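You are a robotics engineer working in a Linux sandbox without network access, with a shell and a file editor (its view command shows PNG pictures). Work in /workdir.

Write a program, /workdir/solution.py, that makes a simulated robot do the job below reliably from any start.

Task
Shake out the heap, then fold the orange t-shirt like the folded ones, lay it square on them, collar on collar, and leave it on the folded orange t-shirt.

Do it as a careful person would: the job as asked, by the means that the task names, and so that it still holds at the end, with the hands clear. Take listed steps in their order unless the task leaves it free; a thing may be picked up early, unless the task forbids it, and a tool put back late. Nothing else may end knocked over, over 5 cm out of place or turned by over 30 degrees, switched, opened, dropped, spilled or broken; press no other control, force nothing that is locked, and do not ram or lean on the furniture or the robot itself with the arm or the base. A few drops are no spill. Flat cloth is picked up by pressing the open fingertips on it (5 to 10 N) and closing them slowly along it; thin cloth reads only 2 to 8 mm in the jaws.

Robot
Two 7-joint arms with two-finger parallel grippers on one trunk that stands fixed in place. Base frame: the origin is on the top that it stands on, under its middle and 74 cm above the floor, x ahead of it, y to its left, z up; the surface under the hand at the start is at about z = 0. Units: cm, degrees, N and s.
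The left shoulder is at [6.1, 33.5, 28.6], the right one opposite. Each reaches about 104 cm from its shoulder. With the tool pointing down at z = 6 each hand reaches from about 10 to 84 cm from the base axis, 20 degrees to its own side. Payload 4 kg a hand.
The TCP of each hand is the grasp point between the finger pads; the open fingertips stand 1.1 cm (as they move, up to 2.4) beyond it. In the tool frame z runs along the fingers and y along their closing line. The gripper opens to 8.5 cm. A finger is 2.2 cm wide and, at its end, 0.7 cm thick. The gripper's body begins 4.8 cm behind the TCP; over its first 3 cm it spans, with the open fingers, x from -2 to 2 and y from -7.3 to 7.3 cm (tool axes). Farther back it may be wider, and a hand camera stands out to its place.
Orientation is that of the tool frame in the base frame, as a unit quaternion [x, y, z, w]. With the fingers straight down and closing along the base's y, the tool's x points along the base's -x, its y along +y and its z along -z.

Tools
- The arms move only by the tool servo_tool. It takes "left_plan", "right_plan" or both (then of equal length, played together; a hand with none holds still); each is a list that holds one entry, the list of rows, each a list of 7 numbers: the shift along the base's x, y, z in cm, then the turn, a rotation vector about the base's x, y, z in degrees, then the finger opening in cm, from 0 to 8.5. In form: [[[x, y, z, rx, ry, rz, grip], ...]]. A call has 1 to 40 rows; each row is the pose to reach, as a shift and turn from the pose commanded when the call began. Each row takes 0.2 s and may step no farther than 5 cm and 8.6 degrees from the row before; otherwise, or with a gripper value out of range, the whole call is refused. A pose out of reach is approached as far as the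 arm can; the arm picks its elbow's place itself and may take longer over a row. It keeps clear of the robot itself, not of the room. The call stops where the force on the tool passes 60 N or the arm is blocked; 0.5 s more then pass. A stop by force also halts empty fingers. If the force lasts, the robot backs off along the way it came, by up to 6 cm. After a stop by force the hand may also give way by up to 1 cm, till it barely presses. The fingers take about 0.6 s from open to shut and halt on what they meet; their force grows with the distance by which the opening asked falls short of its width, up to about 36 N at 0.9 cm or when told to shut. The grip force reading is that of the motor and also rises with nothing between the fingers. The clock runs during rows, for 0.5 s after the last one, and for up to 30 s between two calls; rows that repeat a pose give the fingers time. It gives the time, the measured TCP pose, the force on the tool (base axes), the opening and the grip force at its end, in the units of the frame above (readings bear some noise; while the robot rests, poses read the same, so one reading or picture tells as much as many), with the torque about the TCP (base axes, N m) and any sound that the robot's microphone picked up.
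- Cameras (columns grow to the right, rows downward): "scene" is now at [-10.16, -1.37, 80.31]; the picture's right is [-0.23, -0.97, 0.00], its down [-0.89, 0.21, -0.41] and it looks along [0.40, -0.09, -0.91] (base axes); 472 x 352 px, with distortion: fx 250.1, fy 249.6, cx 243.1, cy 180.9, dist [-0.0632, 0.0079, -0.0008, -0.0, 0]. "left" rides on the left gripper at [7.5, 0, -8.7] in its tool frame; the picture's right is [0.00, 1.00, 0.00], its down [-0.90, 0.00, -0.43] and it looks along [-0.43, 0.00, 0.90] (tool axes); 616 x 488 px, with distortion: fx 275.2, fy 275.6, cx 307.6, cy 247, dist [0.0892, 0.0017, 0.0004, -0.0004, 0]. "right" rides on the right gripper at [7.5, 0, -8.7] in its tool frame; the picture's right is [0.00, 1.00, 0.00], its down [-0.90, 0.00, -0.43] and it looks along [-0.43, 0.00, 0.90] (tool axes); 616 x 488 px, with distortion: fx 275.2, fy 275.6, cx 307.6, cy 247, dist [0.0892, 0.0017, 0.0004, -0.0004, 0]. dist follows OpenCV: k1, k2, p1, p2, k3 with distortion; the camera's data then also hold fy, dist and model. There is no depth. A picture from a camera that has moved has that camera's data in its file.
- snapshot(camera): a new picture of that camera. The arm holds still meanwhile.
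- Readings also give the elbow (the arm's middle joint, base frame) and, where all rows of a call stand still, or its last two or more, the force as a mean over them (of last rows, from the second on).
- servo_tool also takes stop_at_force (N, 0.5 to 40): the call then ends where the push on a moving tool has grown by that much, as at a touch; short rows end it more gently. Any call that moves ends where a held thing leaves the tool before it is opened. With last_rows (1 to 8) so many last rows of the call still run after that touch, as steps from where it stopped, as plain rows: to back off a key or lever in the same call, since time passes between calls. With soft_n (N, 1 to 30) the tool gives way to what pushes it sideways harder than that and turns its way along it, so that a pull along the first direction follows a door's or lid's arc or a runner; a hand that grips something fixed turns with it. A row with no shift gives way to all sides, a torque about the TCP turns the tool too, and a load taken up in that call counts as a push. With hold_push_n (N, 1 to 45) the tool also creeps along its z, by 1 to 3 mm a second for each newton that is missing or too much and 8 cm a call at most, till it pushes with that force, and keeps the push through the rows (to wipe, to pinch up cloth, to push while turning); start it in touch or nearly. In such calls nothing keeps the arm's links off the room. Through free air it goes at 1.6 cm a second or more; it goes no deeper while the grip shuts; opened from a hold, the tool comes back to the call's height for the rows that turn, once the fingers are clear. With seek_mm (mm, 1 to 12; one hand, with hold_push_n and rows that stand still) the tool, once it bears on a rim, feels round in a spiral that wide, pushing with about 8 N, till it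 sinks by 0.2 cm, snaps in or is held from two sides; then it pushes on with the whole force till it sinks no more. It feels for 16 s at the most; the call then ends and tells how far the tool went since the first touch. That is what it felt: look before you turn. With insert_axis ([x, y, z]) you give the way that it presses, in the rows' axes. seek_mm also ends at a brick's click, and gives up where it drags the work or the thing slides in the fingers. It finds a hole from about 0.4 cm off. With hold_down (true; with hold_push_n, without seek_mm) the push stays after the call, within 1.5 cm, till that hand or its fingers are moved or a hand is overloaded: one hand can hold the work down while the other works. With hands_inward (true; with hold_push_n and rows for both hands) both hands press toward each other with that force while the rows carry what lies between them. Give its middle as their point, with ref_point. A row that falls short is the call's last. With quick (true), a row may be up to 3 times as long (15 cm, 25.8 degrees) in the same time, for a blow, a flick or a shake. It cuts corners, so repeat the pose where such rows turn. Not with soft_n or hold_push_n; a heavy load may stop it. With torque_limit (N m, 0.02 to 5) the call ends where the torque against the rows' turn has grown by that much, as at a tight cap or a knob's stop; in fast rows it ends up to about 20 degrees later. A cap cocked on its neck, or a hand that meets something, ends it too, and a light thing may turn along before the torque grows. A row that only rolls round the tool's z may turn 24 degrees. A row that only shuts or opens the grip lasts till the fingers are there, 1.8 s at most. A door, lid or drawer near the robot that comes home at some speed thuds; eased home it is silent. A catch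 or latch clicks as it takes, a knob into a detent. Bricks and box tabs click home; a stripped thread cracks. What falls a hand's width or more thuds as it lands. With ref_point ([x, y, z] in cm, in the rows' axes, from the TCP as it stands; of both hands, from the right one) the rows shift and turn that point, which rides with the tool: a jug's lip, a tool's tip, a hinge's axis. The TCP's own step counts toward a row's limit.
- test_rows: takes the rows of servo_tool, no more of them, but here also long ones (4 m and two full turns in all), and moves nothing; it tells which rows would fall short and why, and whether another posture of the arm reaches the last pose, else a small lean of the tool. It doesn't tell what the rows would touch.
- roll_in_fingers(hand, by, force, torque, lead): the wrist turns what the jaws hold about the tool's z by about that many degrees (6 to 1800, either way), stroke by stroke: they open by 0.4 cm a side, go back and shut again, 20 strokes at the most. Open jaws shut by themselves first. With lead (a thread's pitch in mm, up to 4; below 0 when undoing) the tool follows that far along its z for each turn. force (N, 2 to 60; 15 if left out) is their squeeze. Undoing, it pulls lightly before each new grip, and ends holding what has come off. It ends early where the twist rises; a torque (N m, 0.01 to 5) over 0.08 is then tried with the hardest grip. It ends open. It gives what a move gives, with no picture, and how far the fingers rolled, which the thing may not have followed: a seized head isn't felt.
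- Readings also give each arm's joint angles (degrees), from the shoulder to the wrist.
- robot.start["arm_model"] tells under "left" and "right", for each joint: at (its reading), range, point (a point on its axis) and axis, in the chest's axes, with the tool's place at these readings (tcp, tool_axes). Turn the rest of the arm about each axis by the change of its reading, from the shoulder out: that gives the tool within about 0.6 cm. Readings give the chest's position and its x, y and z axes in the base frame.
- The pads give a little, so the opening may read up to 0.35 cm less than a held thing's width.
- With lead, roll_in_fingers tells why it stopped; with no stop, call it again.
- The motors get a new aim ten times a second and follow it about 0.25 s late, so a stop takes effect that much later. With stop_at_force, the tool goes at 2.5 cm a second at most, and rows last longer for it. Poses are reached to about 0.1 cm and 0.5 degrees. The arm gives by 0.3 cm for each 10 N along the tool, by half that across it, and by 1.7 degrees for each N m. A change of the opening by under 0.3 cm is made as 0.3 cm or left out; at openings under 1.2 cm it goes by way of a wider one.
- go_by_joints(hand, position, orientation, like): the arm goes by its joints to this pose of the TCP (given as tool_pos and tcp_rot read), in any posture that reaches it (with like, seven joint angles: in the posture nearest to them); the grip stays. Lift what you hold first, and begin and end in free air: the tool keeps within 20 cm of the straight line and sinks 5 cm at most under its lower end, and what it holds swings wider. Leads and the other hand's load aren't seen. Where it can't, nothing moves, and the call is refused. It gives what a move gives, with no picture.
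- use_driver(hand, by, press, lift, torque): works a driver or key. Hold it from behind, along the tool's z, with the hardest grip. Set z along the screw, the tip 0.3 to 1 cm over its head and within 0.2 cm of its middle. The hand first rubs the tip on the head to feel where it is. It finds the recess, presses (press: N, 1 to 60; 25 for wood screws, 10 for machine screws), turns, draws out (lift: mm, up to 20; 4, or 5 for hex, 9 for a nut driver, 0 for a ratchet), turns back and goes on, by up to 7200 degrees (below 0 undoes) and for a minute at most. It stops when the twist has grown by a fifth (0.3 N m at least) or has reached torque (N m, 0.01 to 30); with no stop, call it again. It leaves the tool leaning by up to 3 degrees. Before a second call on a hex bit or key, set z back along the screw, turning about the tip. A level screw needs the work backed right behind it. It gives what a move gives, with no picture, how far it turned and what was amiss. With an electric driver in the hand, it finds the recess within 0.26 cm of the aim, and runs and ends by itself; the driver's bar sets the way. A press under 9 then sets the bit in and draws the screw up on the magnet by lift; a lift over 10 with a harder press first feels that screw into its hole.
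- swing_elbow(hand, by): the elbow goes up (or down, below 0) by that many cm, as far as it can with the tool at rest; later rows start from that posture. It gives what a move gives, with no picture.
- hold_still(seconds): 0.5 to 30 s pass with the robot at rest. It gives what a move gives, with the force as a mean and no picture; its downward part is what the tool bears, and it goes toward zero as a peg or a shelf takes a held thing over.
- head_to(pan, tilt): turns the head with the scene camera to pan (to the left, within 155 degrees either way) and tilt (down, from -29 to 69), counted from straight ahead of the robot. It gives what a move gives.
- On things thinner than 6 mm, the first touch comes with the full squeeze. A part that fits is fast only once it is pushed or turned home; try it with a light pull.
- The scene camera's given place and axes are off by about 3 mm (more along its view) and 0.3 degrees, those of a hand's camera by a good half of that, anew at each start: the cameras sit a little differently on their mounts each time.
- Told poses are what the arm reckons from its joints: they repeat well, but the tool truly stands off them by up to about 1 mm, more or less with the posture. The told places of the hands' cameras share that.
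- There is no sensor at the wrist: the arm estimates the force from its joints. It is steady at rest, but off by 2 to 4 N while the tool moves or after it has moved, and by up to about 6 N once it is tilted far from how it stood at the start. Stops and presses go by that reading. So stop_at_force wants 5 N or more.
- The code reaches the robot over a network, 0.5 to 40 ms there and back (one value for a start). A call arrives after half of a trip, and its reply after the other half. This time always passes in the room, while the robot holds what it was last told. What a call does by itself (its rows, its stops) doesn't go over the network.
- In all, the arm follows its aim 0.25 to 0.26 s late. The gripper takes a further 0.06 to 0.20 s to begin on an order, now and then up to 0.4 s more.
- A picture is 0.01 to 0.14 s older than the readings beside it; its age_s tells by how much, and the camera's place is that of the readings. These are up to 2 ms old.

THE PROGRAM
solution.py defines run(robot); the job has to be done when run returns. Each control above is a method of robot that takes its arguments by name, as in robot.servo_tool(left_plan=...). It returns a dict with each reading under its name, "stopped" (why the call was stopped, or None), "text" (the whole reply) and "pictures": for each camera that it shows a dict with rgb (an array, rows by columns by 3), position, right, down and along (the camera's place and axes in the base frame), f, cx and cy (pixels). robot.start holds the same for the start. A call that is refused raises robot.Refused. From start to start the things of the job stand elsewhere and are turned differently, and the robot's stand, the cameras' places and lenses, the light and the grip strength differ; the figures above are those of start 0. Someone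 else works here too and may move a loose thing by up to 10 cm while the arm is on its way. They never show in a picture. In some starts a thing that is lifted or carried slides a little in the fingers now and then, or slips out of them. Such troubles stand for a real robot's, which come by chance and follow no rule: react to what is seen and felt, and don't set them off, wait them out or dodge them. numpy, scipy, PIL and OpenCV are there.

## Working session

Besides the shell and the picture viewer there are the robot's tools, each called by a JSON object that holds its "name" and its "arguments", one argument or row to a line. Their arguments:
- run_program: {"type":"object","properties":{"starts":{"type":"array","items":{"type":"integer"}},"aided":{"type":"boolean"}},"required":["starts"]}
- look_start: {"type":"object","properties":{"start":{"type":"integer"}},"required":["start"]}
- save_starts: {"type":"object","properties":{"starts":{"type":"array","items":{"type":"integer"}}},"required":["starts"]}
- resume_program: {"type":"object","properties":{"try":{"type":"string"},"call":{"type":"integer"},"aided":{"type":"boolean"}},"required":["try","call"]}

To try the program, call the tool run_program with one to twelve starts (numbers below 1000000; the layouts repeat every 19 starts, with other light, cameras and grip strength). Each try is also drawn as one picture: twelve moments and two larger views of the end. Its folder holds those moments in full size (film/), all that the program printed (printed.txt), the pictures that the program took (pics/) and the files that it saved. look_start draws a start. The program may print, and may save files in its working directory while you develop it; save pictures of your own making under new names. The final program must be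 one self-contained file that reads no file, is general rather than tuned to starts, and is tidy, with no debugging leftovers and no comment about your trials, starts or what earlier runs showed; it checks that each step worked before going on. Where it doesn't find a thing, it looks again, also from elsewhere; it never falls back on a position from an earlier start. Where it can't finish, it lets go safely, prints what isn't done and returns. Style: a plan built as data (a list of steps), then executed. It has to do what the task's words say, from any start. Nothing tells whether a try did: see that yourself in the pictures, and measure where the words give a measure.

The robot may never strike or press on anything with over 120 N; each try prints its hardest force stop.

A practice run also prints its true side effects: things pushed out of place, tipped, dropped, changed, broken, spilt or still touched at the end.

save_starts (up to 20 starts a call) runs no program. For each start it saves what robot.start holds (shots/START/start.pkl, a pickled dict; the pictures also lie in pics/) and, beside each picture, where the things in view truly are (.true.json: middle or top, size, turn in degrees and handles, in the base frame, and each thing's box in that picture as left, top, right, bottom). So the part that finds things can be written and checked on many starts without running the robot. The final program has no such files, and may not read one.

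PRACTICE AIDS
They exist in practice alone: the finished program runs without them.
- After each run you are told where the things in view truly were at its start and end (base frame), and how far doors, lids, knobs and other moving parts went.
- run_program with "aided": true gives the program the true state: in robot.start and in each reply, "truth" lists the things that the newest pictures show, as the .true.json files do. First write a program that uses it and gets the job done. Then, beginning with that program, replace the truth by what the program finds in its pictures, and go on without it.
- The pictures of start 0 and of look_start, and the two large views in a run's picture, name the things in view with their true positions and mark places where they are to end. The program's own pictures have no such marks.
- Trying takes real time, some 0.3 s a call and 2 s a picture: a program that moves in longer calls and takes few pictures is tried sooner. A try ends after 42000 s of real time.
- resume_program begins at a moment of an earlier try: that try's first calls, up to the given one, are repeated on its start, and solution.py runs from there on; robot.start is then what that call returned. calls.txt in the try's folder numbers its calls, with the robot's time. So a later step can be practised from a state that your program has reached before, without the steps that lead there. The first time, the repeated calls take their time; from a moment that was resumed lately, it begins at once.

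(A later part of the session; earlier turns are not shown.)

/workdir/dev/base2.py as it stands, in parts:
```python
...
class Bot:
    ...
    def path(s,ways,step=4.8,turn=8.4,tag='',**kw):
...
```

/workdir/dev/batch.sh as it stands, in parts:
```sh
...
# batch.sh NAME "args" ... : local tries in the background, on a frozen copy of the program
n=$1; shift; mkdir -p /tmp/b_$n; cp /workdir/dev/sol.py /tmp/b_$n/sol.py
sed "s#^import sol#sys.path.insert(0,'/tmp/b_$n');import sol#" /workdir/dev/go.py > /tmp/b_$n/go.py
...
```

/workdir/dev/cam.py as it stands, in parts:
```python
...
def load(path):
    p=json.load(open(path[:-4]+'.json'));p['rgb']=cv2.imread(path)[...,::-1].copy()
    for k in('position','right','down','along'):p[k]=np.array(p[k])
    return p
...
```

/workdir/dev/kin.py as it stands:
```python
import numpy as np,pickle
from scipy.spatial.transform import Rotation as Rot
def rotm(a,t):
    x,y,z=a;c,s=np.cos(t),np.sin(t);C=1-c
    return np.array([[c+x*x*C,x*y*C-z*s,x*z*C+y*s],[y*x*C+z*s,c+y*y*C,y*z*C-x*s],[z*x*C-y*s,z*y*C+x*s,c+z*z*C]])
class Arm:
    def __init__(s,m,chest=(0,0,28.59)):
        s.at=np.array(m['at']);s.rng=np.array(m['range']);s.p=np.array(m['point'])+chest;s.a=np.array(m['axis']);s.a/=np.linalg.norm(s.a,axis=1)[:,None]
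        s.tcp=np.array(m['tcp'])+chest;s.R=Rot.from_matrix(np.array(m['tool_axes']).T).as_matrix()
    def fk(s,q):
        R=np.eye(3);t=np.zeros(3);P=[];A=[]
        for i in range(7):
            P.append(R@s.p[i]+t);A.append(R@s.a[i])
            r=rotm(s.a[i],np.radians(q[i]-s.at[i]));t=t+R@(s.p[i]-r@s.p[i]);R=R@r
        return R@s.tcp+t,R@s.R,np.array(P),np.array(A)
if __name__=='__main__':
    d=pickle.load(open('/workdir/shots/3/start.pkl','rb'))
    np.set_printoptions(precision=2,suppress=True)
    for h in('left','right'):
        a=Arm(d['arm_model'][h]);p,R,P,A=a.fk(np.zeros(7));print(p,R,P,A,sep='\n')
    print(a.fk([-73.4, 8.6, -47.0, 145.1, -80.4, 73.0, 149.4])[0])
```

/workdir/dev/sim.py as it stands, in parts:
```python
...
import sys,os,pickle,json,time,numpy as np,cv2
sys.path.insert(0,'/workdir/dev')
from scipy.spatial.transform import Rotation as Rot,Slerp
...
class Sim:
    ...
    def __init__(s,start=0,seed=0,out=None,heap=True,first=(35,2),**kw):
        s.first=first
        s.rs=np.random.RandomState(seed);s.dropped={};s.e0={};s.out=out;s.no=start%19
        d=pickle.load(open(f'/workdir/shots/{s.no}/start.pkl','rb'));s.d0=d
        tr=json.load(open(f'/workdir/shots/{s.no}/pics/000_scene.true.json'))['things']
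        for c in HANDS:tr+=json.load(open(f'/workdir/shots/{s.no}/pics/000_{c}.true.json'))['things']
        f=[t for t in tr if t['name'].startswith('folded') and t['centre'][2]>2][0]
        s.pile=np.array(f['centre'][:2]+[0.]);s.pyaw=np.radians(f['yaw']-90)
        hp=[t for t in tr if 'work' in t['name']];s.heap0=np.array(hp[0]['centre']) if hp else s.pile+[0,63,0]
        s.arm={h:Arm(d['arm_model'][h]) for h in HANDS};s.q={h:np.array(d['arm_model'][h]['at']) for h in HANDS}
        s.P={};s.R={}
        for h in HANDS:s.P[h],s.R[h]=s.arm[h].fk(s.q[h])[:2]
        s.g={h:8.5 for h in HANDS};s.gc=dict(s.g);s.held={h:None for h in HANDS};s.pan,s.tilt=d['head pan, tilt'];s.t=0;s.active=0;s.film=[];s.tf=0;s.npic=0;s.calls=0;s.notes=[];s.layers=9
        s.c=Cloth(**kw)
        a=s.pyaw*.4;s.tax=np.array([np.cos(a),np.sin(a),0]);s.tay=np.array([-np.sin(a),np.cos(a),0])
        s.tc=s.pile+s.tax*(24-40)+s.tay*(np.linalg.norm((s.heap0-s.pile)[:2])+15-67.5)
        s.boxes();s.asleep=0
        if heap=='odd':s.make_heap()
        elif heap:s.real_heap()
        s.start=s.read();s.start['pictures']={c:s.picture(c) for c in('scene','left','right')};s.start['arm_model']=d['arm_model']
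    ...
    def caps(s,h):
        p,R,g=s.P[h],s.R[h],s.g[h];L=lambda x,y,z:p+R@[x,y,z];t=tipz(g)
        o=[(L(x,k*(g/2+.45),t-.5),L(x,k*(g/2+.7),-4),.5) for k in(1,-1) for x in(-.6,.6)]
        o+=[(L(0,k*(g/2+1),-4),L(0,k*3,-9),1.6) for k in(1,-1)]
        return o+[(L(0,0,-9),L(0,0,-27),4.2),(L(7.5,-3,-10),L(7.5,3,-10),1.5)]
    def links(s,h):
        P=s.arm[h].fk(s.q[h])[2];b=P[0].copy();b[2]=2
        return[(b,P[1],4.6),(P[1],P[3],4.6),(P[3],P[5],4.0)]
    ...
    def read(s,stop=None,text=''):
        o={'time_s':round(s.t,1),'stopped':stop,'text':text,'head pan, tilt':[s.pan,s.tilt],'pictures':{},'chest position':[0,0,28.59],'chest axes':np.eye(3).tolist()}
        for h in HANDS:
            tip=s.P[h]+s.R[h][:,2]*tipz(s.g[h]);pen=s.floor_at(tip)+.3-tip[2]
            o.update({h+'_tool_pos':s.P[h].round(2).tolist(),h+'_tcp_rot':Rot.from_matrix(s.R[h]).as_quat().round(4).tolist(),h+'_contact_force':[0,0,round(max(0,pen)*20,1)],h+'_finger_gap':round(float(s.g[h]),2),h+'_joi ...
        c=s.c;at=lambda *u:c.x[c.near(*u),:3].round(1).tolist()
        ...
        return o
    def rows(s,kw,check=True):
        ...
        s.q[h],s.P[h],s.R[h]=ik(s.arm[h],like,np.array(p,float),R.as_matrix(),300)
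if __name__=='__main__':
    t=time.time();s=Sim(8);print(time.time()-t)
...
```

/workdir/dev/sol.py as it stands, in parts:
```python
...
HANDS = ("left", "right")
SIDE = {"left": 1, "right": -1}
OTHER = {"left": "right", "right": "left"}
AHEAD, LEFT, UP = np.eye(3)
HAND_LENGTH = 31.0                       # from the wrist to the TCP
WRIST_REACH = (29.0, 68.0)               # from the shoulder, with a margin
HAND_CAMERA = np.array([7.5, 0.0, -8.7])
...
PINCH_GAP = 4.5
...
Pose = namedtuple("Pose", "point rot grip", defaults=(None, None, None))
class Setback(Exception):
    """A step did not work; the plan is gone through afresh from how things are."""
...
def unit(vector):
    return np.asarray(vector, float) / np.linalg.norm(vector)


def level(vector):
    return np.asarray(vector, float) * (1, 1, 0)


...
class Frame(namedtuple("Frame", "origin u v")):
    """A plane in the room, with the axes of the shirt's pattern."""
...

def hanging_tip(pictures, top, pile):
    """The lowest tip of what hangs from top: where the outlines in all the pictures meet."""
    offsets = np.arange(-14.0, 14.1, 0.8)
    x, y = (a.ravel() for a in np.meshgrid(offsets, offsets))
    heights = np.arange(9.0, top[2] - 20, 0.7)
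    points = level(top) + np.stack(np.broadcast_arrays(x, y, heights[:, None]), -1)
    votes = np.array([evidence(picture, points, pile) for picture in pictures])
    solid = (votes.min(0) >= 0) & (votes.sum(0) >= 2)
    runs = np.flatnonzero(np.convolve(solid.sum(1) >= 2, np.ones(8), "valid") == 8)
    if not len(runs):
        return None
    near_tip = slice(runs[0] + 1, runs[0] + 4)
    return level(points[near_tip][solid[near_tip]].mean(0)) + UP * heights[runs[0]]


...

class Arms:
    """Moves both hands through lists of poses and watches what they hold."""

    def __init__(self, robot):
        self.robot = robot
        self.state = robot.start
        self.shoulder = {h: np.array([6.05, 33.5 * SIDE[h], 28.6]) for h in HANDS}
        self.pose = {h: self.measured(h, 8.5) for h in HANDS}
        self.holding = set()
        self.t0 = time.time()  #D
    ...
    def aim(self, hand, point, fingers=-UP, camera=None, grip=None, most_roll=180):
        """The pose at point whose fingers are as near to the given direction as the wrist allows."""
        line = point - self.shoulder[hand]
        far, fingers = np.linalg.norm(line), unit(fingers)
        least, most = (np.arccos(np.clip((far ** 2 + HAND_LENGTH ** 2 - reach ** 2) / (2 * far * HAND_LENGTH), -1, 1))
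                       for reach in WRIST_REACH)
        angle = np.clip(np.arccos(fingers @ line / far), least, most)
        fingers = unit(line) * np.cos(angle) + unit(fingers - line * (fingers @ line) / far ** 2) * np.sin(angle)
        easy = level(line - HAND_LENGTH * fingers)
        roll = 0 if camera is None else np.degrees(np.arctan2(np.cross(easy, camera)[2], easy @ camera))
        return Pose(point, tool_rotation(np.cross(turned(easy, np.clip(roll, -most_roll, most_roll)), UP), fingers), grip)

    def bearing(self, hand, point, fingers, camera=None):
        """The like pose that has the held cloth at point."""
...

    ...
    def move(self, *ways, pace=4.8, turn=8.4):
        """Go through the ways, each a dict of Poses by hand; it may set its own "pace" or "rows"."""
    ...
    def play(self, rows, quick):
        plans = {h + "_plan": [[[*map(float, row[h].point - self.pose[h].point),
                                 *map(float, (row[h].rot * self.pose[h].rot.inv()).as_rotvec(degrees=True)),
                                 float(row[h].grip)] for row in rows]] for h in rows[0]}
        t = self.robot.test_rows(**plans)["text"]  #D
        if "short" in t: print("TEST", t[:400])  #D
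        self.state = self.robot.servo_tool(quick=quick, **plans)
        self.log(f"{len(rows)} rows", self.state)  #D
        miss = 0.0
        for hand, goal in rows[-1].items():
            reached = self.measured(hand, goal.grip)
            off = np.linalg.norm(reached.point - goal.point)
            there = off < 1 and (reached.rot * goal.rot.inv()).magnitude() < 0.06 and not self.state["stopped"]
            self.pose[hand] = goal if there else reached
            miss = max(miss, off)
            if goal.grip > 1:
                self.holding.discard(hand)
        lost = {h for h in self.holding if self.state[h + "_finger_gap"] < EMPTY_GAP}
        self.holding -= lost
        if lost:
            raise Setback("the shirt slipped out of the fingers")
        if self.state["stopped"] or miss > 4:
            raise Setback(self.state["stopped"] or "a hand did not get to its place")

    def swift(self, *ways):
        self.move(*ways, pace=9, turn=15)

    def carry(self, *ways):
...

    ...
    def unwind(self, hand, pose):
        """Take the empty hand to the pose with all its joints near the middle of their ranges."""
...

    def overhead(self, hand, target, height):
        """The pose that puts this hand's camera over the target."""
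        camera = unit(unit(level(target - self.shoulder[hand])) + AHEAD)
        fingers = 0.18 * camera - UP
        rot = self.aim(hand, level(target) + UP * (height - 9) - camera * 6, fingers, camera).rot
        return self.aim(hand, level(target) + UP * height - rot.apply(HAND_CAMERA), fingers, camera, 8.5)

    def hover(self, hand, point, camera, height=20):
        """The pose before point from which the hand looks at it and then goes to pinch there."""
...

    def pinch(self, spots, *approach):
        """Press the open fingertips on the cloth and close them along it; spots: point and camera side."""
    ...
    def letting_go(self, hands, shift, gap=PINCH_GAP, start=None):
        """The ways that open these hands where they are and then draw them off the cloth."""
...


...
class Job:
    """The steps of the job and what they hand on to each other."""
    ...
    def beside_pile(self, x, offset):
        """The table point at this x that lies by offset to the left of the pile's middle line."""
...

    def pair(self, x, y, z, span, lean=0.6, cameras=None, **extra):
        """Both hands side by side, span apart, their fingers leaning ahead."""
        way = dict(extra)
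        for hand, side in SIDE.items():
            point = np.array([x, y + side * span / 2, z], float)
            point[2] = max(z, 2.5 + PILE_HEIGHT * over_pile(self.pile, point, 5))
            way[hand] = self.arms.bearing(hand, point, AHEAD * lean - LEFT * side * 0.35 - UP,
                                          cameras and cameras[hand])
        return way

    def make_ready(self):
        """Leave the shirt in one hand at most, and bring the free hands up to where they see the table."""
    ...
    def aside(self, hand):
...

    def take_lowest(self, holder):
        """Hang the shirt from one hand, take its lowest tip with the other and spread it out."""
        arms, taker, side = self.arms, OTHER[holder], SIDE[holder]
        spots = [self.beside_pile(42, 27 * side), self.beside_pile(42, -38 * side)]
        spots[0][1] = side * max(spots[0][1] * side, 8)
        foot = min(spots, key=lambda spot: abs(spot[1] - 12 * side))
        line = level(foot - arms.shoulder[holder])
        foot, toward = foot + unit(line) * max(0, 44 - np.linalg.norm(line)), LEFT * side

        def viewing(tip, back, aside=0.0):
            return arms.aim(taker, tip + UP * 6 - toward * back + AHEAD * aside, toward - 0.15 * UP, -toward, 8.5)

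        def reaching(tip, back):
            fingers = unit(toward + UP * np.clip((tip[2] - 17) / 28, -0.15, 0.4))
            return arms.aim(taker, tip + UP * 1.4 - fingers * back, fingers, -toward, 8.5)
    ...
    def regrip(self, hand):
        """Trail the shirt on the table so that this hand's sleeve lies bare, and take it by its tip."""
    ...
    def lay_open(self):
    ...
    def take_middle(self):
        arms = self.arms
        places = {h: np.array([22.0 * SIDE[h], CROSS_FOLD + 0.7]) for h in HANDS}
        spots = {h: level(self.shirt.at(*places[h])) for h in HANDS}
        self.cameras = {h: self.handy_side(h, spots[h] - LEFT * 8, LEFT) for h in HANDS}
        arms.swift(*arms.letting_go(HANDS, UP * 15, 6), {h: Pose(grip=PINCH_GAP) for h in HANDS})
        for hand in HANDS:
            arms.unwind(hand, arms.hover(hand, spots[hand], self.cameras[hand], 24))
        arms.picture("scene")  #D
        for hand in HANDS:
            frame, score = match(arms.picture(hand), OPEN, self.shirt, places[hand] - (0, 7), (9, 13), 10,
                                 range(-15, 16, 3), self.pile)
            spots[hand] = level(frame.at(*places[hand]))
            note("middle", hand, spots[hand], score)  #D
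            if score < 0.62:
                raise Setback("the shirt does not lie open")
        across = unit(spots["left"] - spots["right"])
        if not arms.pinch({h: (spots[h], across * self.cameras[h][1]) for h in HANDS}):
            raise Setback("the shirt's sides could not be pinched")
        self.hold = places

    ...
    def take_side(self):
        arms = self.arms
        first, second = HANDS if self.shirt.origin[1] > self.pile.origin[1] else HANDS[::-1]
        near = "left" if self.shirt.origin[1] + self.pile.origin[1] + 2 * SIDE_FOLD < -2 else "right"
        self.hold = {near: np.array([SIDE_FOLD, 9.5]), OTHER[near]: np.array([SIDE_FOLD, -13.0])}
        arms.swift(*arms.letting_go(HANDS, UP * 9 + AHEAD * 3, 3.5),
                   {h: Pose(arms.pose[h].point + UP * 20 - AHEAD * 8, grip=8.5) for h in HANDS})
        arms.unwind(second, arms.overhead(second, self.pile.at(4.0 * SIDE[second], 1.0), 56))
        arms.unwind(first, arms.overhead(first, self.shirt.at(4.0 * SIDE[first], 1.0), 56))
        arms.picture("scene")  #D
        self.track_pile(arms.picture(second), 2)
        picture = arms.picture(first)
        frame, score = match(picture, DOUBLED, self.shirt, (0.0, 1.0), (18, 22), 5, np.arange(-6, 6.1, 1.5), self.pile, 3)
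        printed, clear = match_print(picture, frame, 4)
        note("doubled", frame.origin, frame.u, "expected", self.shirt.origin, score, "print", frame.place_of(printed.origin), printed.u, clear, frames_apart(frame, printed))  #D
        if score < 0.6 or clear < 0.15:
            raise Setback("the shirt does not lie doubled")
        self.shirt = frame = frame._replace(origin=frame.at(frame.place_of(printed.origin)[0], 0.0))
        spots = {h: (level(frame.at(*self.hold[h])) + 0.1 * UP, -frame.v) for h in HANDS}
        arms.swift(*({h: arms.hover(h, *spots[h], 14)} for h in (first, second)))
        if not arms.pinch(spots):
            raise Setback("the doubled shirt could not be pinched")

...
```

```bash
cd /workdir; python3 - <<'E'
import sys,pickle,numpy as np
sys.path.insert(0,'dev')
from kin import Arm
d=pickle.load(open('shots/0/start.pkl','rb'));a=Arm(d['arm_model']['left']);t,r,P,A=a.fk(np.array([0,0,0,0,0,0,0.]));print(P.round(1),t)
s=open('dev/sol.py').read()
s=s.replace("""HAND_LENGTH = 31.0                       # from the wrist to the TCP
""","""UPPER_ARM, FOREARM = 42.1, 31.4
HAND_LENGTH = 31.0                       # from the wrist to the TCP
WRIST_BEND = 100                         # degrees, with a margin
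""")
s=s.replace("""        angle = np.clip(np.arccos(fingers @ line / far), least, most)
        fingers = unit(line) * np.cos(angle) + unit(fingers - line * (fingers @ line) / far ** 2) * np.sin(angle)
""","""        across = unit(fingers - line * (fingers @ line) / far ** 2)
        for angle in np.linspace(np.clip(np.arccos(fingers @ line / far), least, most), least, 60):
            fingers = unit(line) * np.cos(angle) + across * np.sin(angle)
            if wrist_bend(line - HAND_LENGTH * fingers, fingers) < WRIST_BEND:
                break
""")
s=s.replace('''class Arms:
    """Moves''','''def wrist_bend(wrist, fingers):
    """The angle between forearm and fingers, the wrist being there from the shoulder and the elbow up."""
    reach, line = np.linalg.norm(wrist), unit(wrist)
    angle = np.arccos(np.clip((reach ** 2 + FOREARM ** 2 - UPPER_ARM ** 2) / (2 * reach * FOREARM), -1, 1))
    return np.degrees(np.arccos((line * np.cos(angle) + unit(line * line[2] - UP) * np.sin(angle)) @ fingers))


class Arms:
    """Moves''')
s=s.replace("""        if self.state["stopped"] or miss > 4:
            raise Setback(self.state["stopped"] or "a hand did not get to its place")
""","""        if self.state["stopped"]:
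            raise Setback(self.state["stopped"])
        if miss > 4:
            last = np.argmin([sum(np.linalg.norm(row[h].point - self.pose[h].point) for h in row) for row in rows])
            if last == len(rows) - 1:
                raise Setback("a hand did not get to its place")
            self.play(rows[last + 1:], quick=True)
""")
open('dev/sol.py','w').write(s)
E
cat > dev/k1.py <<'E'
"""kinematics only: python3 dev/k1.py STARTS [steps]: clearance between the arms and joint extremes in each step"""
import sys;sys.path.insert(0,'/workdir/dev')
from sim import *
import sol
sol.Arms.log=lambda *a:None;sol.note=lambda *a:None
class K(Sim):
    def picture(s,c):return dict(s.d0['pictures'][c])
    def cover(s):return 0
    def test_rows(s,**k):return {'text':''}
    def play(s,traj,grips,dur):
        for i in range(1,len(dur)+1):
            for h in traj:
                s.q[h]=np.array(traj[h][i]);s.P[h],s.R[h]=s.arm[h].fk(s.q[h])[:2]
                if grips:s.g[h]=max(.4,grips[h][i-1])
            A={h:s.links(h)+s.caps(h)[4:] for h in HANDS};pts=lambda k:(np.vstack([np.linspace(a,b,9) for a,b,r in k]),np.repeat([r for a,b,r in k],9))
            (a,ra),(b,rb)=pts(A['left']),pts(A['right']);d=(np.linalg.norm(a[:,None]-b[None],axis=2)-ra[:,None]-rb[None]).min()
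            s.rec.append((d,dur[i-1] if grips else 0,*abs(s.q['left']),*abs(s.q['right']),-s.q['left'][3],-s.q['right'][3]))
        s.t+=sum(dur)+.5
    def wait(s,t):s.t+=t
LIM=np.array([175,126,175,145,175,117,175]*2)
def go(k,only=None):
    rs=np.random.RandomState(k);var=k>=19
    s=K(k%19,heap=False);s.pile=s.pile+var*np.r_[rs.uniform(-2,2,2),0];s.rec=[];j=sol.Job(s);a=j.arms
    sol.match=lambda p,pat,guess,*x,**kw:(guess,1.)
    j.pile=sol.Frame(s.pile+[0,0,3.7]-s.pax*-.85,s.pay,-s.pax)
    j.track_pile=lambda *x:None;sol.match_print=lambda p,g,*x:(g,1.);sol.overhang=lambda *x:0;sol.ridge_sag=lambda *x:0
    j.find_shirt=lambda:s.heap0*[1,1,0]
    sol.loose_cloth=lambda p,pile,c,*x:(np.ones(1),c);sol.heap_shape=lambda *x:(s.heap0*[1,1,0],0)
    sol.outer_corner=lambda m,p,sc,merit,inset:s.heap0*[1,1,0]+[-10.5,9.6,0] if inset>=2 else p+[rs.uniform(-5,3),rs.uniform(-3,3),0]
    tip=np.r_[rs.uniform(-8,8,2),16]
    sol.hanging_tip=lambda p,top,pile:top*[1,1,0]+tip;sol.sharpened_tip=lambda p,t:t
    holds=[{'left':np.array([35,4.]),'right':np.array([-21,-45.5])},{'left':np.array([33,6.]),'right':np.array([-34,5.])}]
    if var and k%2:holds[0]={'left':np.array([21,-45.5]),'right':np.array([-35,4.])}
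    sol.read_hold=lambda *x:(holds.pop(0),1)
    def lay():j.lay_open();j.shirt=j.shirt._replace(origin=j.shirt.origin+[-7+var*rs.uniform(-3,4),0,0])
    def widen():a.move(j.pair(*sol.SHOW,64.5,1.2))
    out=f'{k:2d}';hand='left' if var and k%2 else 'right'
    for n,f in(('ready',j.make_ready),('edge',j.take_edge),('low',lambda:j.take_lowest('left')),('regr',lambda:(j.regrip(hand),widen())),('shake',j.shake),('open',lay),('mid',j.take_middle),('dbl',j.lay_doubled),('side',j.take_side),('pile',j.lay_on_pile),('check',j.check)):
        s.rec=[];s.notes=[]
        try:f()
        except sol.Setback as e:out+=' FAIL'
        r=np.array(s.rec);m=r.max(0);mar=LIM-m[2:16];bad=[f"{'lr'[i//7]}{i%7+1}={m[2+i]:.0f}" for i in range(14) if mar[i]<(9 if i%7 in(1,3,5) else 12)]
        if -max(m[16:])<25:bad.append(f'elbow{-max(m[16:]):.0f}')
        if r[:,0].min()<6:bad.append(f'c{r[:,0].min():.1f}')
        if m[1]>.45:bad.append(f't{m[1]:.1f}')
        if s.notes:bad.append('SHORT '+s.notes[0][:50])
        if bad and(not only or n in only):out+=f' |{n} '+' '.join(bad)
    print(out,flush=True)
if __name__=='__main__':
    for k in eval(sys.argv[1]):go(k,sys.argv[2:])
E
(python3 dev/k1.py "range(19)" > /tmp/k1.txt 2>&1 &  python3 dev/k1.py "range(19,38)" > /tmp/k2.txt 2>&1; wait); cat /tmp/k1.txt /tmp/k2.txt
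```

```text
[[  6.   33.   15.8]
 [  6.   33.5  28.6]
 [  6.   34.2  49.6]
 [  6.   33.5  70.7]
 [  6.   32.9  91.5]
 [  6.   32.9 102.1]
 [  6.   32.9 118.9]] [  5.99324928  32.85838338 133.05607027]
 0 |regr l4=137 r4=138 |open l4=136 |mid l4=136 |dbl r4=142
 1 |regr l6=110 |mid l6=117 c4.5
 2 |regr l6=111 |mid l6=111 |side r6=111 c5.7 |pile l4=141
 3 |edge l4=136 |regr r4=137 |open l4=137 |mid l4=137
 4 |regr l6=109 |mid l6=115
 5 |regr l4=137 r4=138 |open l4=136 |mid l4=136 |dbl r4=142 |pile c5.8
 6 |regr r4=137
 7 |regr l6=113 |mid l6=114 |side r4=137 r6=113 c5.1
 8 |regr r4=137 |open l4=136 |mid l4=136
 9 |regr l6=108 |mid l6=117
10 |regr l6=114 |mid l6=113 |side r4=137 r6=113 elbow25 c4.6
11 |edge l4=136 |regr r4=137
12 |regr l4=137 r4=138 |open l4=137 |mid l4=137
13 |regr l6=110 |side r6=108 c4.4 |pile c5.1
14 |regr l4=137 r4=138 |open l4=137 |mid l4=137
15 |regr r4=137 |open l4=137 |mid l4=137
16 |low t0.6 |regr l3=169 |open l3=169 |mid l3=168 |side r6=108 c5.6 |pile l4=140 c5.7
17 |regr l4=137 r4=138 |open l4=137 |mid l4=137
18 |regr r4=137 |open l4=137 |mid l4=137
19 |regr l4=137 r4=138 |open l4=136 |mid l4=136 |dbl r4=141 |pile c5.4
20 |low r2=118 r3=166 r5=175 r7=175 t1.7 SHORT 31.1 right short (8, 17.0, [-8, 92, -99, 129, -175 |regr l6=110 |mid l6=114 c-0.4
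21 |regr l6=110 |mid l6=110 |side r6=110 c5.2 |pile l4=141 c5.9
22 |edge l4=136 |regr r4=137 |open l4=137 |mid l4=137
23 |regr l6=111 |mid l6=117
24 |regr l4=137 r4=138 |open l4=136 |mid l4=136 |dbl r4=141
25 |regr r4=137
26 |regr l6=113 |mid l6=115 |side r4=137 r6=114 c5.0
27 |regr r4=137
28 |regr l6=108 |mid l6=117
29 |regr l6=113 |side r6=112 |pile l4=140
30 |edge l4=136 |regr r4=137
31 |regr r4=138 |open l4=137 |mid l4=137
32 |regr l6=110 |side r6=108 c4.2 |pile c5.0
33 |regr l4=137 r4=138 |open l4=137 |mid l4=138 |dbl l4=137
34 |regr r4=137 |open l4=136 |mid l4=136
35 |low t0.6 |regr l3=169 |side r6=108 c5.1 |pile l4=140 c5.3
36 |regr l4=137 r4=138 |open l4=137 |mid l4=137
37 |regr r4=137 |open l4=137 |mid l4=138 |dbl l4=136
```

```bash
cd /workdir; cat > dev/k2.py <<'E'
"""take_lowest kinematics for both holders from the states that occur"""
import sys;sys.path.insert(0,'/workdir/dev')
from k1 import *
def go(k,holder,frm,dy=0):
    rs=np.random.RandomState(k)
    s=K(k%19,heap=False);s.pile=s.pile+[0,dy,0];s.rec=[];j=sol.Job(s);a=j.arms
    j.pile=sol.Frame(s.pile+[0,0,3.7]-s.pax*-.85,s.pay,-s.pax);j.track_pile=lambda *x:None;sol.ridge_sag=lambda *x:0
    tip=np.r_[rs.uniform(-8,8,2),rs.uniform(13,27)];foot=[]
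    def ht(p,top,pile):foot.append(top);return top*[1,1,0]+tip
    sol.hanging_tip=ht;sol.sharpened_tip=lambda p,t:t;sol.read_hold=lambda *x:({},0)
    j.make_ready();o=sol.OTHER[holder]
    if frm=='show':a.carry(j.pair(*sol.SHOW,70,1.2));a.carry(*a.letting_go([o],sol.LEFT*sol.SIDE[holder]*-8,8.5))
    elif frm=='ready':a.unwind(holder,a.aim(holder,np.array([42,30.*sol.SIDE[holder]+s.pile[1],45]),.3*sol.AHEAD-sol.UP))
    else:
        sp=s.heap0*[1,1,0]+[-10.5,9.6,0] if holder=='left' else s.pile+[0,-25 if s.pile[1]>-10 else 0,0]
        a.pinch({holder:(sp,sp-a.shoulder[holder])},{holder:a.hover(holder,sp,sp-a.shoulder[holder],19),o:j.aside(o)})
    a.pose[holder]=a.pose[holder]._replace(grip=0)
    s.rec=[];s.notes=[];out=''
    try:j.take_lowest(holder)
    except (sol.Setback,Refused) as e:out+=' FAIL'
    r=np.array(s.rec);m=r.max(0);mar=LIM-m[2:16];bad=[f"{'lr'[i//7]}{i%7+1}={m[2+i]:.0f}" for i in range(14) if mar[i]<(6 if i%7 in(1,3,5) else 12)]
    if r[:,0].min()<6:bad.append(f'c{r[:,0].min():.1f}')
    if m[1]>.6:bad.append(f't{m[1]:.1f}')
    if s.notes:bad.append('SHORT '+s.notes[0][:70])
    if bad or out:print(k,holder,frm,dy,'foot',foot[0].round() if foot else'',out,*bad,flush=True)
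for k in eval(sys.argv[1]):
    for holder in HANDS:
        for frm in('show','ready','table'):go(k,holder,frm,eval(sys.argv[2]))
E
(python3 dev/k2.py "range(19)" 0 > /tmp/k1.txt 2>&1 &  python3 dev/k2.py "(1,9,4,7,13,6,18,0)" 6 > /tmp/k2.txt 2>&1; wait); cat /tmp/k1.txt /tmp/k2.txt
```

```text
3 right ready 0 foot [43. 11. 95.]  l6=111
6 right ready 0 foot [43. 16. 95.]  l6=112
8 right ready 0 foot [43. 12. 95.]  l6=111
11 right ready 0 foot [43. 13. 95.]  l6=111
15 right ready 0 foot [43. 12. 95.]  l6=111
18 right ready 0 foot [43. 13. 95.]  l6=111
1 left ready 6 foot [ 43. -19.  95.]  r6=112
6 right ready 6 foot [43. 22. 96.]  l6=112
18 right ready 6 foot [43. 19. 95.]  l6=112
0 right ready 6 foot [43.  7. 95.]  l6=111
```

```bash
cd /workdir; cat > /tmp/t.py <<'E'
import sys;sys.path.insert(0,'/workdir/dev')
import k1,sol,numpy as np
def log(self,tag,s,short=False):
    if not short:print(tag,*[(np.round(s[h+'_tool_pos']).tolist(),np.round(s[h+'_joint angles']).astype(int).tolist()) for h in sol.HANDS])
sol.Arms.log=log
k1.go(20)
E
python3 /tmp/t.py | head -14
```

```text
joints ([38.0, 47.0, 45.0], [-12, -2, 13, 83, -2, 89, 15]) ([37.0, 7.0, 33.0], [53, 27, 1, 67, 0, 86, 128])
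joints ([38.0, 47.0, 45.0], [-12, -2, 13, 83, -2, 89, 15]) ([38.0, -47.0, 45.0], [-12, -2, 13, 83, -2, 89, 15])
4 rows ([31.0, 79.0, 45.0], [-48, 27, 36, 49, -24, 101, 45]) ([42.0, -42.0, 42.0], [-10, -8, 9, 97, -6, 70, 2])
2 rows ([26.0, 84.0, 36.0], [-52, 29, 37, 63, -25, 86, 52]) ([42.0, -42.0, 42.0], [-10, -8, 9, 97, -6, 70, 2])
8 rows ([26.0, 92.0, 2.0], [-54, 62, 38, 66, -38, 63, 23]) ([42.0, -42.0, 42.0], [-10, -8, 9, 97, -6, 70, 2])
3 rows ([26.0, 92.0, 3.0], [-54, 62, 38, 66, -38, 64, 23]) ([42.0, -42.0, 42.0], [-10, -8, 9, 97, -6, 70, 2])
20 rows ([48.0, 46.0, 95.0], [12, -9, 18, 46, 14, 54, -6]) ([65.0, 27.0, 27.0], [21, 67, -15, 52, -83, 56, -64])
1 rows ([48.0, 46.0, 95.0], [12, -9, 18, 46, 14, 54, -6]) ([65.0, 27.0, 22.0], [21, 71, -16, 52, -84, 56, -58])
2 rows ([48.0, 46.0, 95.0], [12, -9, 18, 46, 14, 54, -6]) ([52.0, 33.0, 22.0], [25, 64, -25, 75, -101, 44, -34])
11 rows ([48.0, 46.0, 95.0], [12, -9, 18, 46, 14, 54, -6]) ([56.0, 52.0, 17.0], [54, 113, -154, 42, -175, 24, 155])
16 rows ([49.0, 42.0, 73.0], [11, 2, 55, 46, -45, 95, 0]) ([49.0, -34.0, 73.0], [-72, 24, -124, 46, -138, -92, 150])
26 rows ([18.0, 98.0, 10.0], [-63, 69, 63, 47, -59, 90, 23]) ([18.0, 22.0, 10.0], [39, 55, -64, 100, -111, -47, 127])
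8 rows ([18.0, 98.0, 10.0], [-63, 69, 63, 47, -59, 90, 23]) ([38.0, 26.0, 26.0], [27, 47, -66, 85, -111, -49, 133])
6 rows ([18.0, 98.0, 10.0], [-63, 69, 63, 47, -59, 90, 23]) ([42.0, 43.0, 2.0], [48, 78, -54, 52, -99, -40, 140])
```

```bash
cd /workdir; python3 - <<'E'
s=open('dev/sol.py').read()
s=s.replace("""        spots = [self.beside_pile(42, 27 * side), self.beside_pile(42, -38 * side)]
        spots[0][1] = side * max(spots[0][1] * side, 8)
        foot = min(spots, key=lambda spot: abs(spot[1] - 12 * side))
""","""        own, beyond = (self.beside_pile(42, offset * side)[1] * side for offset in (27, -38))
        foot = np.array([42, side * (np.clip(own, 8, 34) if own + beyond < 24 else min(beyond, 8)), 0])
""")
s=s.replace("""arms.swift(*arms.letting_go(HANDS, UP * 15, 6), {h: Pose(grip=PINCH_GAP) for h in HANDS})""","""arms.swift(*arms.letting_go(HANDS, UP * 4, 6), {h: arms.risen(h, 12, PINCH_GAP) for h in HANDS})""")
s=s.replace("""                   {h: Pose(arms.pose[h].point + UP * 20 - AHEAD * 8, grip=8.5) for h in HANDS})""","""                   {h: arms.risen(h, 22, 8.5) for h in HANDS})""")
s=s.replace("""    def overhead(self, hand""","""    def risen(self, hand, height, grip):
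        \"\"\"The pose at this height over the hand's place, with its wrist at ease.\"\"\"
        point, rot, _ = self.pose[hand]
        outward = unit(level(point - self.shoulder[hand]))
        return self.aim(hand, level(point) + UP * height, 0.3 * outward - UP, np.cross(UP, rot.apply(LEFT)), grip)

    def overhead(self, hand""")
s=s.replace("arms.risen(h, 12, PINCH_GAP)","arms.risen(h, 20, PINCH_GAP)")
open('dev/sol.py','w').write(s)
E
(python3 dev/k1.py "range(19)" > /tmp/k1.txt 2>&1 &  python3 dev/k1.py "range(19,38)" > /tmp/k2.txt 2>&1; wait); cat /tmp/k1.txt /tmp/k2.txt | sed 's/ [lr]4=13[0-9]//g; s/|[a-z]* |/|/g; s/|[a-z]* |/|/g'
```

```text
 0 |mid t0.5 |dbl r4=142
 1 |regr l6=112 |mid c3.7
 2 |regr l6=111 |side r6=111 c5.7 |pile l4=141
 3 |mid
 4 |regr l6=110
 5 |mid t0.6 |dbl r4=142 |pile c5.8
 6 |mid
 7 |regr l6=113 |side r6=113 c5.1
 8 |mid
 9 |regr l6=109 |mid l6=109 c6.0
10 |regr l6=114 |side r6=113 elbow25 c4.6
11 |mid
12 |mid t0.5
13 |regr l6=110 |side r6=108 c4.4 |pile c5.1
14 |mid t0.5
15 |mid
16 |low t0.6 |regr l3=169 |open l3=169 |mid l3=168 |side r6=108 c5.6 |pile l4=140 c5.7
17 |mid t0.5
18 |mid
19 |mid t0.5 |dbl r4=141 |pile c5.4
20 |regr l6=112 |mid c2.7
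21 |regr l6=110 |side r6=110 c5.2 |pile l4=141 c5.9
22 |mid
23 |regr l6=111
24 |mid t0.6 |dbl r4=141
25 |mid
26 |regr l6=113 |side r6=114 c5.0
27 |mid t0.5
28 |regr l6=109 |mid l6=109 c5.7
29 |regr l6=113 |side r6=112 |pile l4=140
30 |mid
31 |mid t0.5
32 |regr l6=110 |side r6=108 c4.2 |pile c5.0
33 |mid t0.5 |dbl
34 |mid
35 |low t0.6 |regr l3=169 |side r6=108 c5.1 |pile l4=140 c5.3
36 |mid
37 |dbl
```

```bash
cd /workdir; cat > /tmp/t.py <<'E'
import sys;sys.path.insert(0,'/workdir/dev')
import k1,sol,numpy as np
def log(self,tag,s,short=False):
    r=np.array(self.robot.rec)[getattr(self,'n',0) if getattr(self,'id',0)==id(self.robot.rec) else 0:];self.n=len(self.robot.rec);self.id=id(self.robot.rec)
    if not short and len(r):print(tag,*[(np.round(s[h+'_tool_pos']).astype(int).tolist(),np.round(s[h+'_joint angles']).astype(int).tolist()) for h in sol.HANDS],'q6',r[:,7].max().round(),r[:,7].argmax(),r[:,14].max().round(),r[:,14].argmax(),'c',r[:,0].min().round(1))
sol.Arms.log=log
k1.go(int(sys.argv[1]))
E
python3 /tmp/t.py 10 | tail -n +10
```

```text
9 rows ([50, 31, 95], [28, -9, 16, 46, 12, 54, -5]) ([54, 36, 17], [28, 74, -21, 65, -106, 52, -30]) q6 54.0 0 61.0 1 c 36.6
14 rows ([49, 42, 73], [24, 2, 70, 47, -46, 96, 1]) ([49, -34, 73], [4, -2, 23, 48, -26, 89, 1]) q6 96.0 12 89.0 12 c 40.2
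24 rows ([18, 86, 10], [-56, 68, 66, 58, -53, 101, 28]) ([18, 9, 10], [54, 28, -21, 123, 16, 12, -15]) q6 114.0 20 78.0 0 c 16.8
9 rows ([18, 86, 10], [-56, 68, 66, 58, -53, 101, 28]) ([43, 24, 26], [48, 44, -21, 55, 17, 68, -8]) q6 101.0 0 68.0 8 c 16.8
5 rows ([18, 86, 10], [-56, 68, 66, 58, -53, 101, 28]) ([46, 28, 2], [49, 67, -20, 50, 20, 54, -2]) q6 101.0 0 63.0 0 c 27.7
3 rows ([18, 86, 10], [-56, 68, 66, 58, -53, 101, 28]) ([46, 28, 3], [49, 67, -20, 50, 20, 54, -2]) q6 101.0 0 54.0 2 c 28.6
18 rows ([49, 35, 73], [42, -4, 57, 48, -21, 88, -2]) ([49, -27, 73], [4, -3, 6, 49, -14, 85, 2]) q6 105.0 9 85.0 16 c 27.2
1 rows ([49, 37, 73], [40, -3, 63, 47, -27, 90, -2]) ([49, -29, 73], [2, -3, 8, 49, -17, 85, 2]) q6 90.0 0 85.0 0 c 56.8
15 rows ([49, 37, 73], [44, -3, 65, 47, -26, 90, -2]) ([49, -29, 73], [3, -3, 9, 49, -17, 85, 2]) q6 90.0 14 85.0 14 c 56.8
27 rows ([20, 82, 7], [-50, 71, 73, 72, -62, 100, 36]) ([20, 16, 8], [55, 37, -27, 113, 52, 20, -48]) q6 103.0 22 78.0 0 c 12.1
7 rows ([20, 82, 20], [-24, 52, 92, 104, -66, 73, 48]) ([20, 16, 20], [42, 30, -47, 101, 34, 45, -29]) q6 103.0 3 45.0 6 c 10.9
joints ([36, 71, 24], [-33, 28, 30, 85, -15, 71, -25]) ([20, 16, 20], [42, 30, -47, 101, 34, 45, -29]) q6 73.0 0 45.0 0 c 10.9
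joints ([36, 71, 24], [-33, 28, 30, 85, -15, 71, -25]) ([35, 27, 24], [53, 51, -32, 46, 26, 80, 14]) q6 71.0 0 80.0 9 c 11.1
5 rows ([36, 71, 2], [-38, 46, 22, 99, -25, 39, -16]) ([35, 27, 2], [54, 68, -28, 48, 28, 68, 12]) q6 59.0 0 77.0 0 c 15.0
3 rows ([36, 71, 2], [-38, 46, 22, 99, -25, 40, -16]) ([35, 27, 2], [54, 68, -28, 48, 28, 69, 12]) q6 40.0 2 69.0 2 c 16.7
40 rows ([56, -10, 8], [18, 69, -36, 46, 7, 74, -122]) ([56, -55, 4], [-21, 69, 20, 45, -22, 96, 130]) q6 102.0 7 101.0 26 c 13.6
8 rows ([56, -10, 22], [28, 42, -26, 66, 22, 58, -139]) ([56, -55, 22], [-8, 26, 25, 94, -17, 46, 136]) q6 93.0 4 113.0 4 c 31.9
joints ([35, 10, 46], [20, 2, -23, 78, 5, 92, -24]) ([56, -55, 22], [-8, 26, 25, 94, -17, 46, 136]) q6 92.0 9 46.0 0 c 33.3
joints ([35, 10, 46], [20, 2, -23, 78, 5, 92, -24]) ([31, -37, 46], [-3, -15, 4, 92, 0, 93, 4]) q6 92.0 0 93.0 9 c 33.5
11 rows ([50, -19, 14], [45, 58, -19, 46, 20, 74, -60]) ([29, -19, 14], [11, 14, -21, 128, 4, 42, -35]) q6 92.0 0 85.0 0 c 4.6
4 rows ([51, -19, 2], [45, 67, -18, 47, 22, 65, -60]) ([28, -19, 2], [21, 33, -11, 137, 16, 14, -46]) q6 73.0 0 30.0 0 c 7.6
3 rows ([51, -19, 3], [45, 67, -18, 47, 22, 66, -60]) ([28, -19, 3], [21, 33, -11, 137, 16, 15, -46]) q6 66.0 2 15.0 2 c 7.6
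18 rows ([52, 23, 59], [-41, 16, -41, 54, -30, 94, -7]) ([30, 18, 59], [26, 22, -49, 46, 0, 83, -58]) q6 94.0 17 83.0 17 c 7.6
18 rows ([53, 19, 7], [-6, 41, -24, 100, 8, 37, -26]) ([31, 15, 7], [46, 43, -21, 95, 12, 35, -62]) q6 95.0 1 87.0 1 c 9.4
5 rows ([52, 22, 16], [-12, 32, -28, 97, 5, 50, -22]) ([30, 18, 16], [47, 38, -23, 85, 10, 50, -62]) q6 50.0 4 50.0 4 c 9.4
8 rows ([42, 42, 42], [-43, -7, -18, 96, -12, 71, 8]) ([42, -42, 42], [-4, -8, 14, 97, -5, 70, 1]) q6 71.0 7 70.0 7 c 12.5
joints ([42, 42, 42], [-43, -7, -18, 96, -12, 71, 8]) ([35, 2, 48], [35, 17, -29, 57, 15, 99, -35]) q6 71.0 0 99.0 9 c 29.0
10 |regr l6=114 |side r4=137 r6=113 elbow25 c4.6
```

```bash
cd /workdir; python3 - <<'E'
s=open('dev/sol.py').read()
s=s.replace("""            way[hand] = self.arms.bearing(hand, point, AHEAD * lean - LEFT * side * 0.35 - UP,
                                          cameras and cameras[hand])""","""            inward = 0.35 - 0.014 * max(0, side * point[1] - 42)
            way[hand] = self.arms.bearing(hand, point, AHEAD * lean - LEFT * side * inward - UP,
                                          cameras and cameras[hand])""")
s=s.replace("arms.letting_go(HANDS, UP * 9 + AHEAD * 3, 3.5)","arms.letting_go(HANDS, UP * 5 + AHEAD, 3.5)")
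open('dev/sol.py','w').write(s)
E
(python3 dev/k1.py "range(19)" > /tmp/k1.txt 2>&1 &  python3 dev/k1.py "range(19,38)" > /tmp/k2.txt 2>&1; wait); cat /tmp/k1.txt /tmp/k2.txt | sed 's/ [lr]4=13[0-9]//g; s/|[a-z]* |/|/g; s/|[a-z]* |/|/g;s/|[a-z]*$//' | grep '|'; python3 /tmp/t.py 16 | tail -n +5
```

```text
 0 |mid t0.5 |dbl r4=142
 1 |open l3=169 c5.7 |mid l3=168 c4.4
 2 |side c5.7 |pile l4=141
 4 |open l3=164 |mid l3=164
 5 |mid t0.6 |dbl r4=142 |pile c5.8
 7 |side c5.1
 9 |open l3=166 |mid l3=166
10 |side c4.6
12 |mid t0.5
13 |side c4.4 |pile c5.1
14 |mid t0.5
16 |low t0.6 |regr l3=173 |open l3=170 |mid l3=170 |side c5.6 |pile l4=140 c5.7
17 |regr t0.5 |mid t0.5
19 |mid t0.5 |dbl r4=141 |pile c5.4
20 |open l3=170 c5.5 |mid l3=169 c3.7 |dbl c5.7
21 |side c5.2 |pile l4=141 c5.9
23 |open l3=165 |mid l3=165
24 |mid t0.6 |dbl r4=141
26 |open l3=163 |side c5.0
27 |mid t0.5
28 |open l3=167 |mid l3=166 c6.0
29 |pile l4=140
31 |mid t0.5
32 |side c4.2 |pile c5.0
33 |mid t0.5 
35 |low t0.6 |regr l3=172 |open l3=167 |mid l3=166 |side c5.1 |pile l4=140 c5.3
37 |mid t0.5 
9 rows ([3, 70, 2], [-60, 47, 52, 121, -59, 42, 57]) ([42, -42, 42], [-10, -8, 9, 97, -6, 70, 2]) q6 70.0 0 70.0 0 c 53.8
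3 rows ([3, 70, 3], [-59, 47, 52, 121, -58, 42, 56]) ([42, -42, 42], [-10, -8, 9, 97, -6, 70, 2]) q6 43.0 2 70.0 0 c 56.8
20 rows ([50, 30, 95], [102, 15, 152, 46, -63, 68, 25]) ([67, 11, 27], [8, 61, -9, 64, -83, 70, -56]) q6 81.0 14 93.0 6 c 33.3
1 rows ([50, 30, 95], [102, 15, 152, 46, -63, 68, 25]) ([67, 11, 22], [8, 65, -10, 64, -84, 70, -52]) q6 68.0 0 70.0 0 c 52.8
2 rows ([50, 30, 95], [102, 15, 152, 46, -63, 68, 25]) ([51, 10, 22], [6, 53, -15, 101, -95, 65, -25]) q6 68.0 0 67.0 0 c 41.5
8 rows ([50, 30, 95], [102, 15, 152, 46, -63, 68, 25]) ([53, 23, 17], [17, 68, -20, 86, -104, 62, -20]) q6 68.0 0 70.0 0 c 37.3
13 rows ([49, 42, 73], [101, -2, 142, 46, -41, 95, 0]) ([49, -34, 73], [-4, -2, 16, 47, -27, 89, 1]) q6 95.0 11 89.0 11 c 42.5
23 rows ([18, 83, 10], [97, -34, 173, 104, 14, 30, -10]) ([18, 8, 10], [51, 28, -23, 125, 21, 12, -20]) q6 87.0 0 79.0 0 c 17.2
9 rows ([18, 83, 10], [97, -34, 173, 104, 14, 30, -10]) ([43, 23, 26], [45, 43, -26, 58, 21, 67, -11]) q6 30.0 0 67.0 8 c 17.2
5 rows ([18, 83, 10], [97, -34, 173, 104, 14, 30, -10]) ([45, 27, 2], [47, 66, -24, 55, 26, 52, -6]) q6 30.0 0 62.0 0 c 28.5
3 rows ([18, 83, 10], [97, -34, 173, 104, 14, 30, -10]) ([45, 27, 3], [47, 65, -24, 55, 26, 52, -6]) q6 30.0 0 52.0 2 c 28.5
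18 rows ([49, 35, 73], [92, 4, 130, 48, -42, 95, 7]) ([49, -27, 73], [-4, -3, -1, 49, -15, 85, 3]) q6 96.0 15 85.0 16 c 28.7
1 rows ([49, 37, 73], [92, 2, 129, 47, -40, 95, 4]) ([49, -29, 73], [-6, -3, 1, 49, -18, 86, 3]) q6 95.0 0 86.0 0 c 55.2
15 rows ([49, 37, 73], [89, 2, 127, 47, -41, 95, 5]) ([49, -29, 73], [-6, -3, 1, 49, -18, 86, 3]) q6 101.0 10 86.0 14 c 48.5
26 rows ([20, 80, 7], [95, -36, 170, 109, 7, 24, -3]) ([20, 15, 8], [51, 38, -32, 114, 59, 22, -54]) q6 91.0 0 78.0 0 c 12.0
6 rows ([20, 80, 20], [91, -21, 164, 106, 9, 38, -6]) ([20, 15, 20], [38, 32, -52, 102, 38, 46, -33]) q6 37.0 5 46.0 5 c 11.7
joints ([36, 70, 24], [-32, 28, 30, 86, -14, 70, -26]) ([20, 15, 20], [38, 32, -52, 102, 38, 46, -33]) q6 70.0 9 46.0 0 c 11.4
joints ([36, 70, 24], [-32, 28, 30, 86, -14, 70, -26]) ([35, 26, 24], [53, 51, -32, 46, 26, 81, 15]) q6 70.0 0 81.0 9 c 11.7
5 rows ([36, 70, 2], [-38, 46, 22, 100, -25, 38, -16]) ([35, 26, 2], [54, 68, -28, 51, 28, 67, 12]) q6 59.0 0 77.0 0 c 15.3
3 rows ([36, 70, 2], [-38, 45, 22, 100, -25, 39, -16]) ([35, 26, 2], [54, 67, -28, 51, 28, 67, 12]) q6 39.0 2 67.0 2 c 17.1
40 rows ([52, -12, 8], [23, 67, -28, 47, -2, 75, -120]) ([52, -57, 4], [-18, 61, 19, 61, -12, 82, 126]) q6 102.0 14 101.0 21 c 12.0
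8 rows ([52, -12, 22], [36, 39, -17, 71, 14, 55, -135]) ([52, -57, 22], [-14, 22, 20, 100, -12, 43, 133]) q6 83.0 4 89.0 4 c 31.6
joints ([23, 7, 46], [20, -7, -35, 84, 1, 93, -28]) ([52, -57, 22], [-14, 22, 20, 100, -12, 43, 133]) q6 93.0 9 43.0 0 c 31.0
joints ([23, 7, 46], [20, -7, -35, 84, 1, 93, -28]) ([27, -38, 46], [-5, -20, 6, 94, 1, 95, 6]) q6 93.0 0 95.0 9 c 32.6
10 rows ([24, -21, 14], [54, 48, -35, 72, 28, 68, -90]) ([47, -21, 14], [8, 28, -11, 105, 7, 48, -23]) q6 93.0 0 84.0 0 c 5.6
4 rows ([24, -21, 2], [55, 57, -31, 78, 32, 53, -94]) ([47, -21, 2], [11, 41, -8, 111, 11, 29, -26]) q6 61.0 0 40.0 0 c 5.6
3 rows ([24, -21, 3], [55, 57, -31, 78, 32, 54, -94]) ([47, -21, 3], [11, 40, -8, 110, 10, 30, -26]) q6 54.0 2 30.0 2 c 6.5
22 rows ([17, 17, 57], [80, -75, 4, 139, 33, 21, 4]) ([40, 18, 59], [23, 23, -35, 47, -14, 75, -37]) q6 61.0 1 76.0 11 c 5.7
31 rows ([19, 12, 7], [46, 24, -10, 136, -2, 26, -63]) ([41, 15, 7], [42, 48, -14, 81, 3, 44, -43]) q6 92.0 14 83.0 14 c 8.0
5 rows ([18, 15, 16], [40, 6, -11, 133, -4, 47, -58]) ([40, 18, 16], [45, 44, -14, 71, 2, 58, -46]) q6 47.0 4 58.0 4 c 8.0
8 rows ([42, 42, 42], [19, -10, 32, 97, 0, 70, -4]) ([42, -42, 42], [0, -8, 17, 97, -4, 70, 0]) q6 70.0 7 70.0 7 c 7.1
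joints ([42, 42, 42], [19, -10, 32, 97, 0, 70, -4]) ([24, -2, 48], [27, 3, -41, 73, 9, 97, -38]) q6 70.0 0 97.0 9 c 30.6
16 |low t0.6 |regr l3=173 |open l3=170 |mid l3=170 |side c5.6 |pile l4=140 c5.7
```

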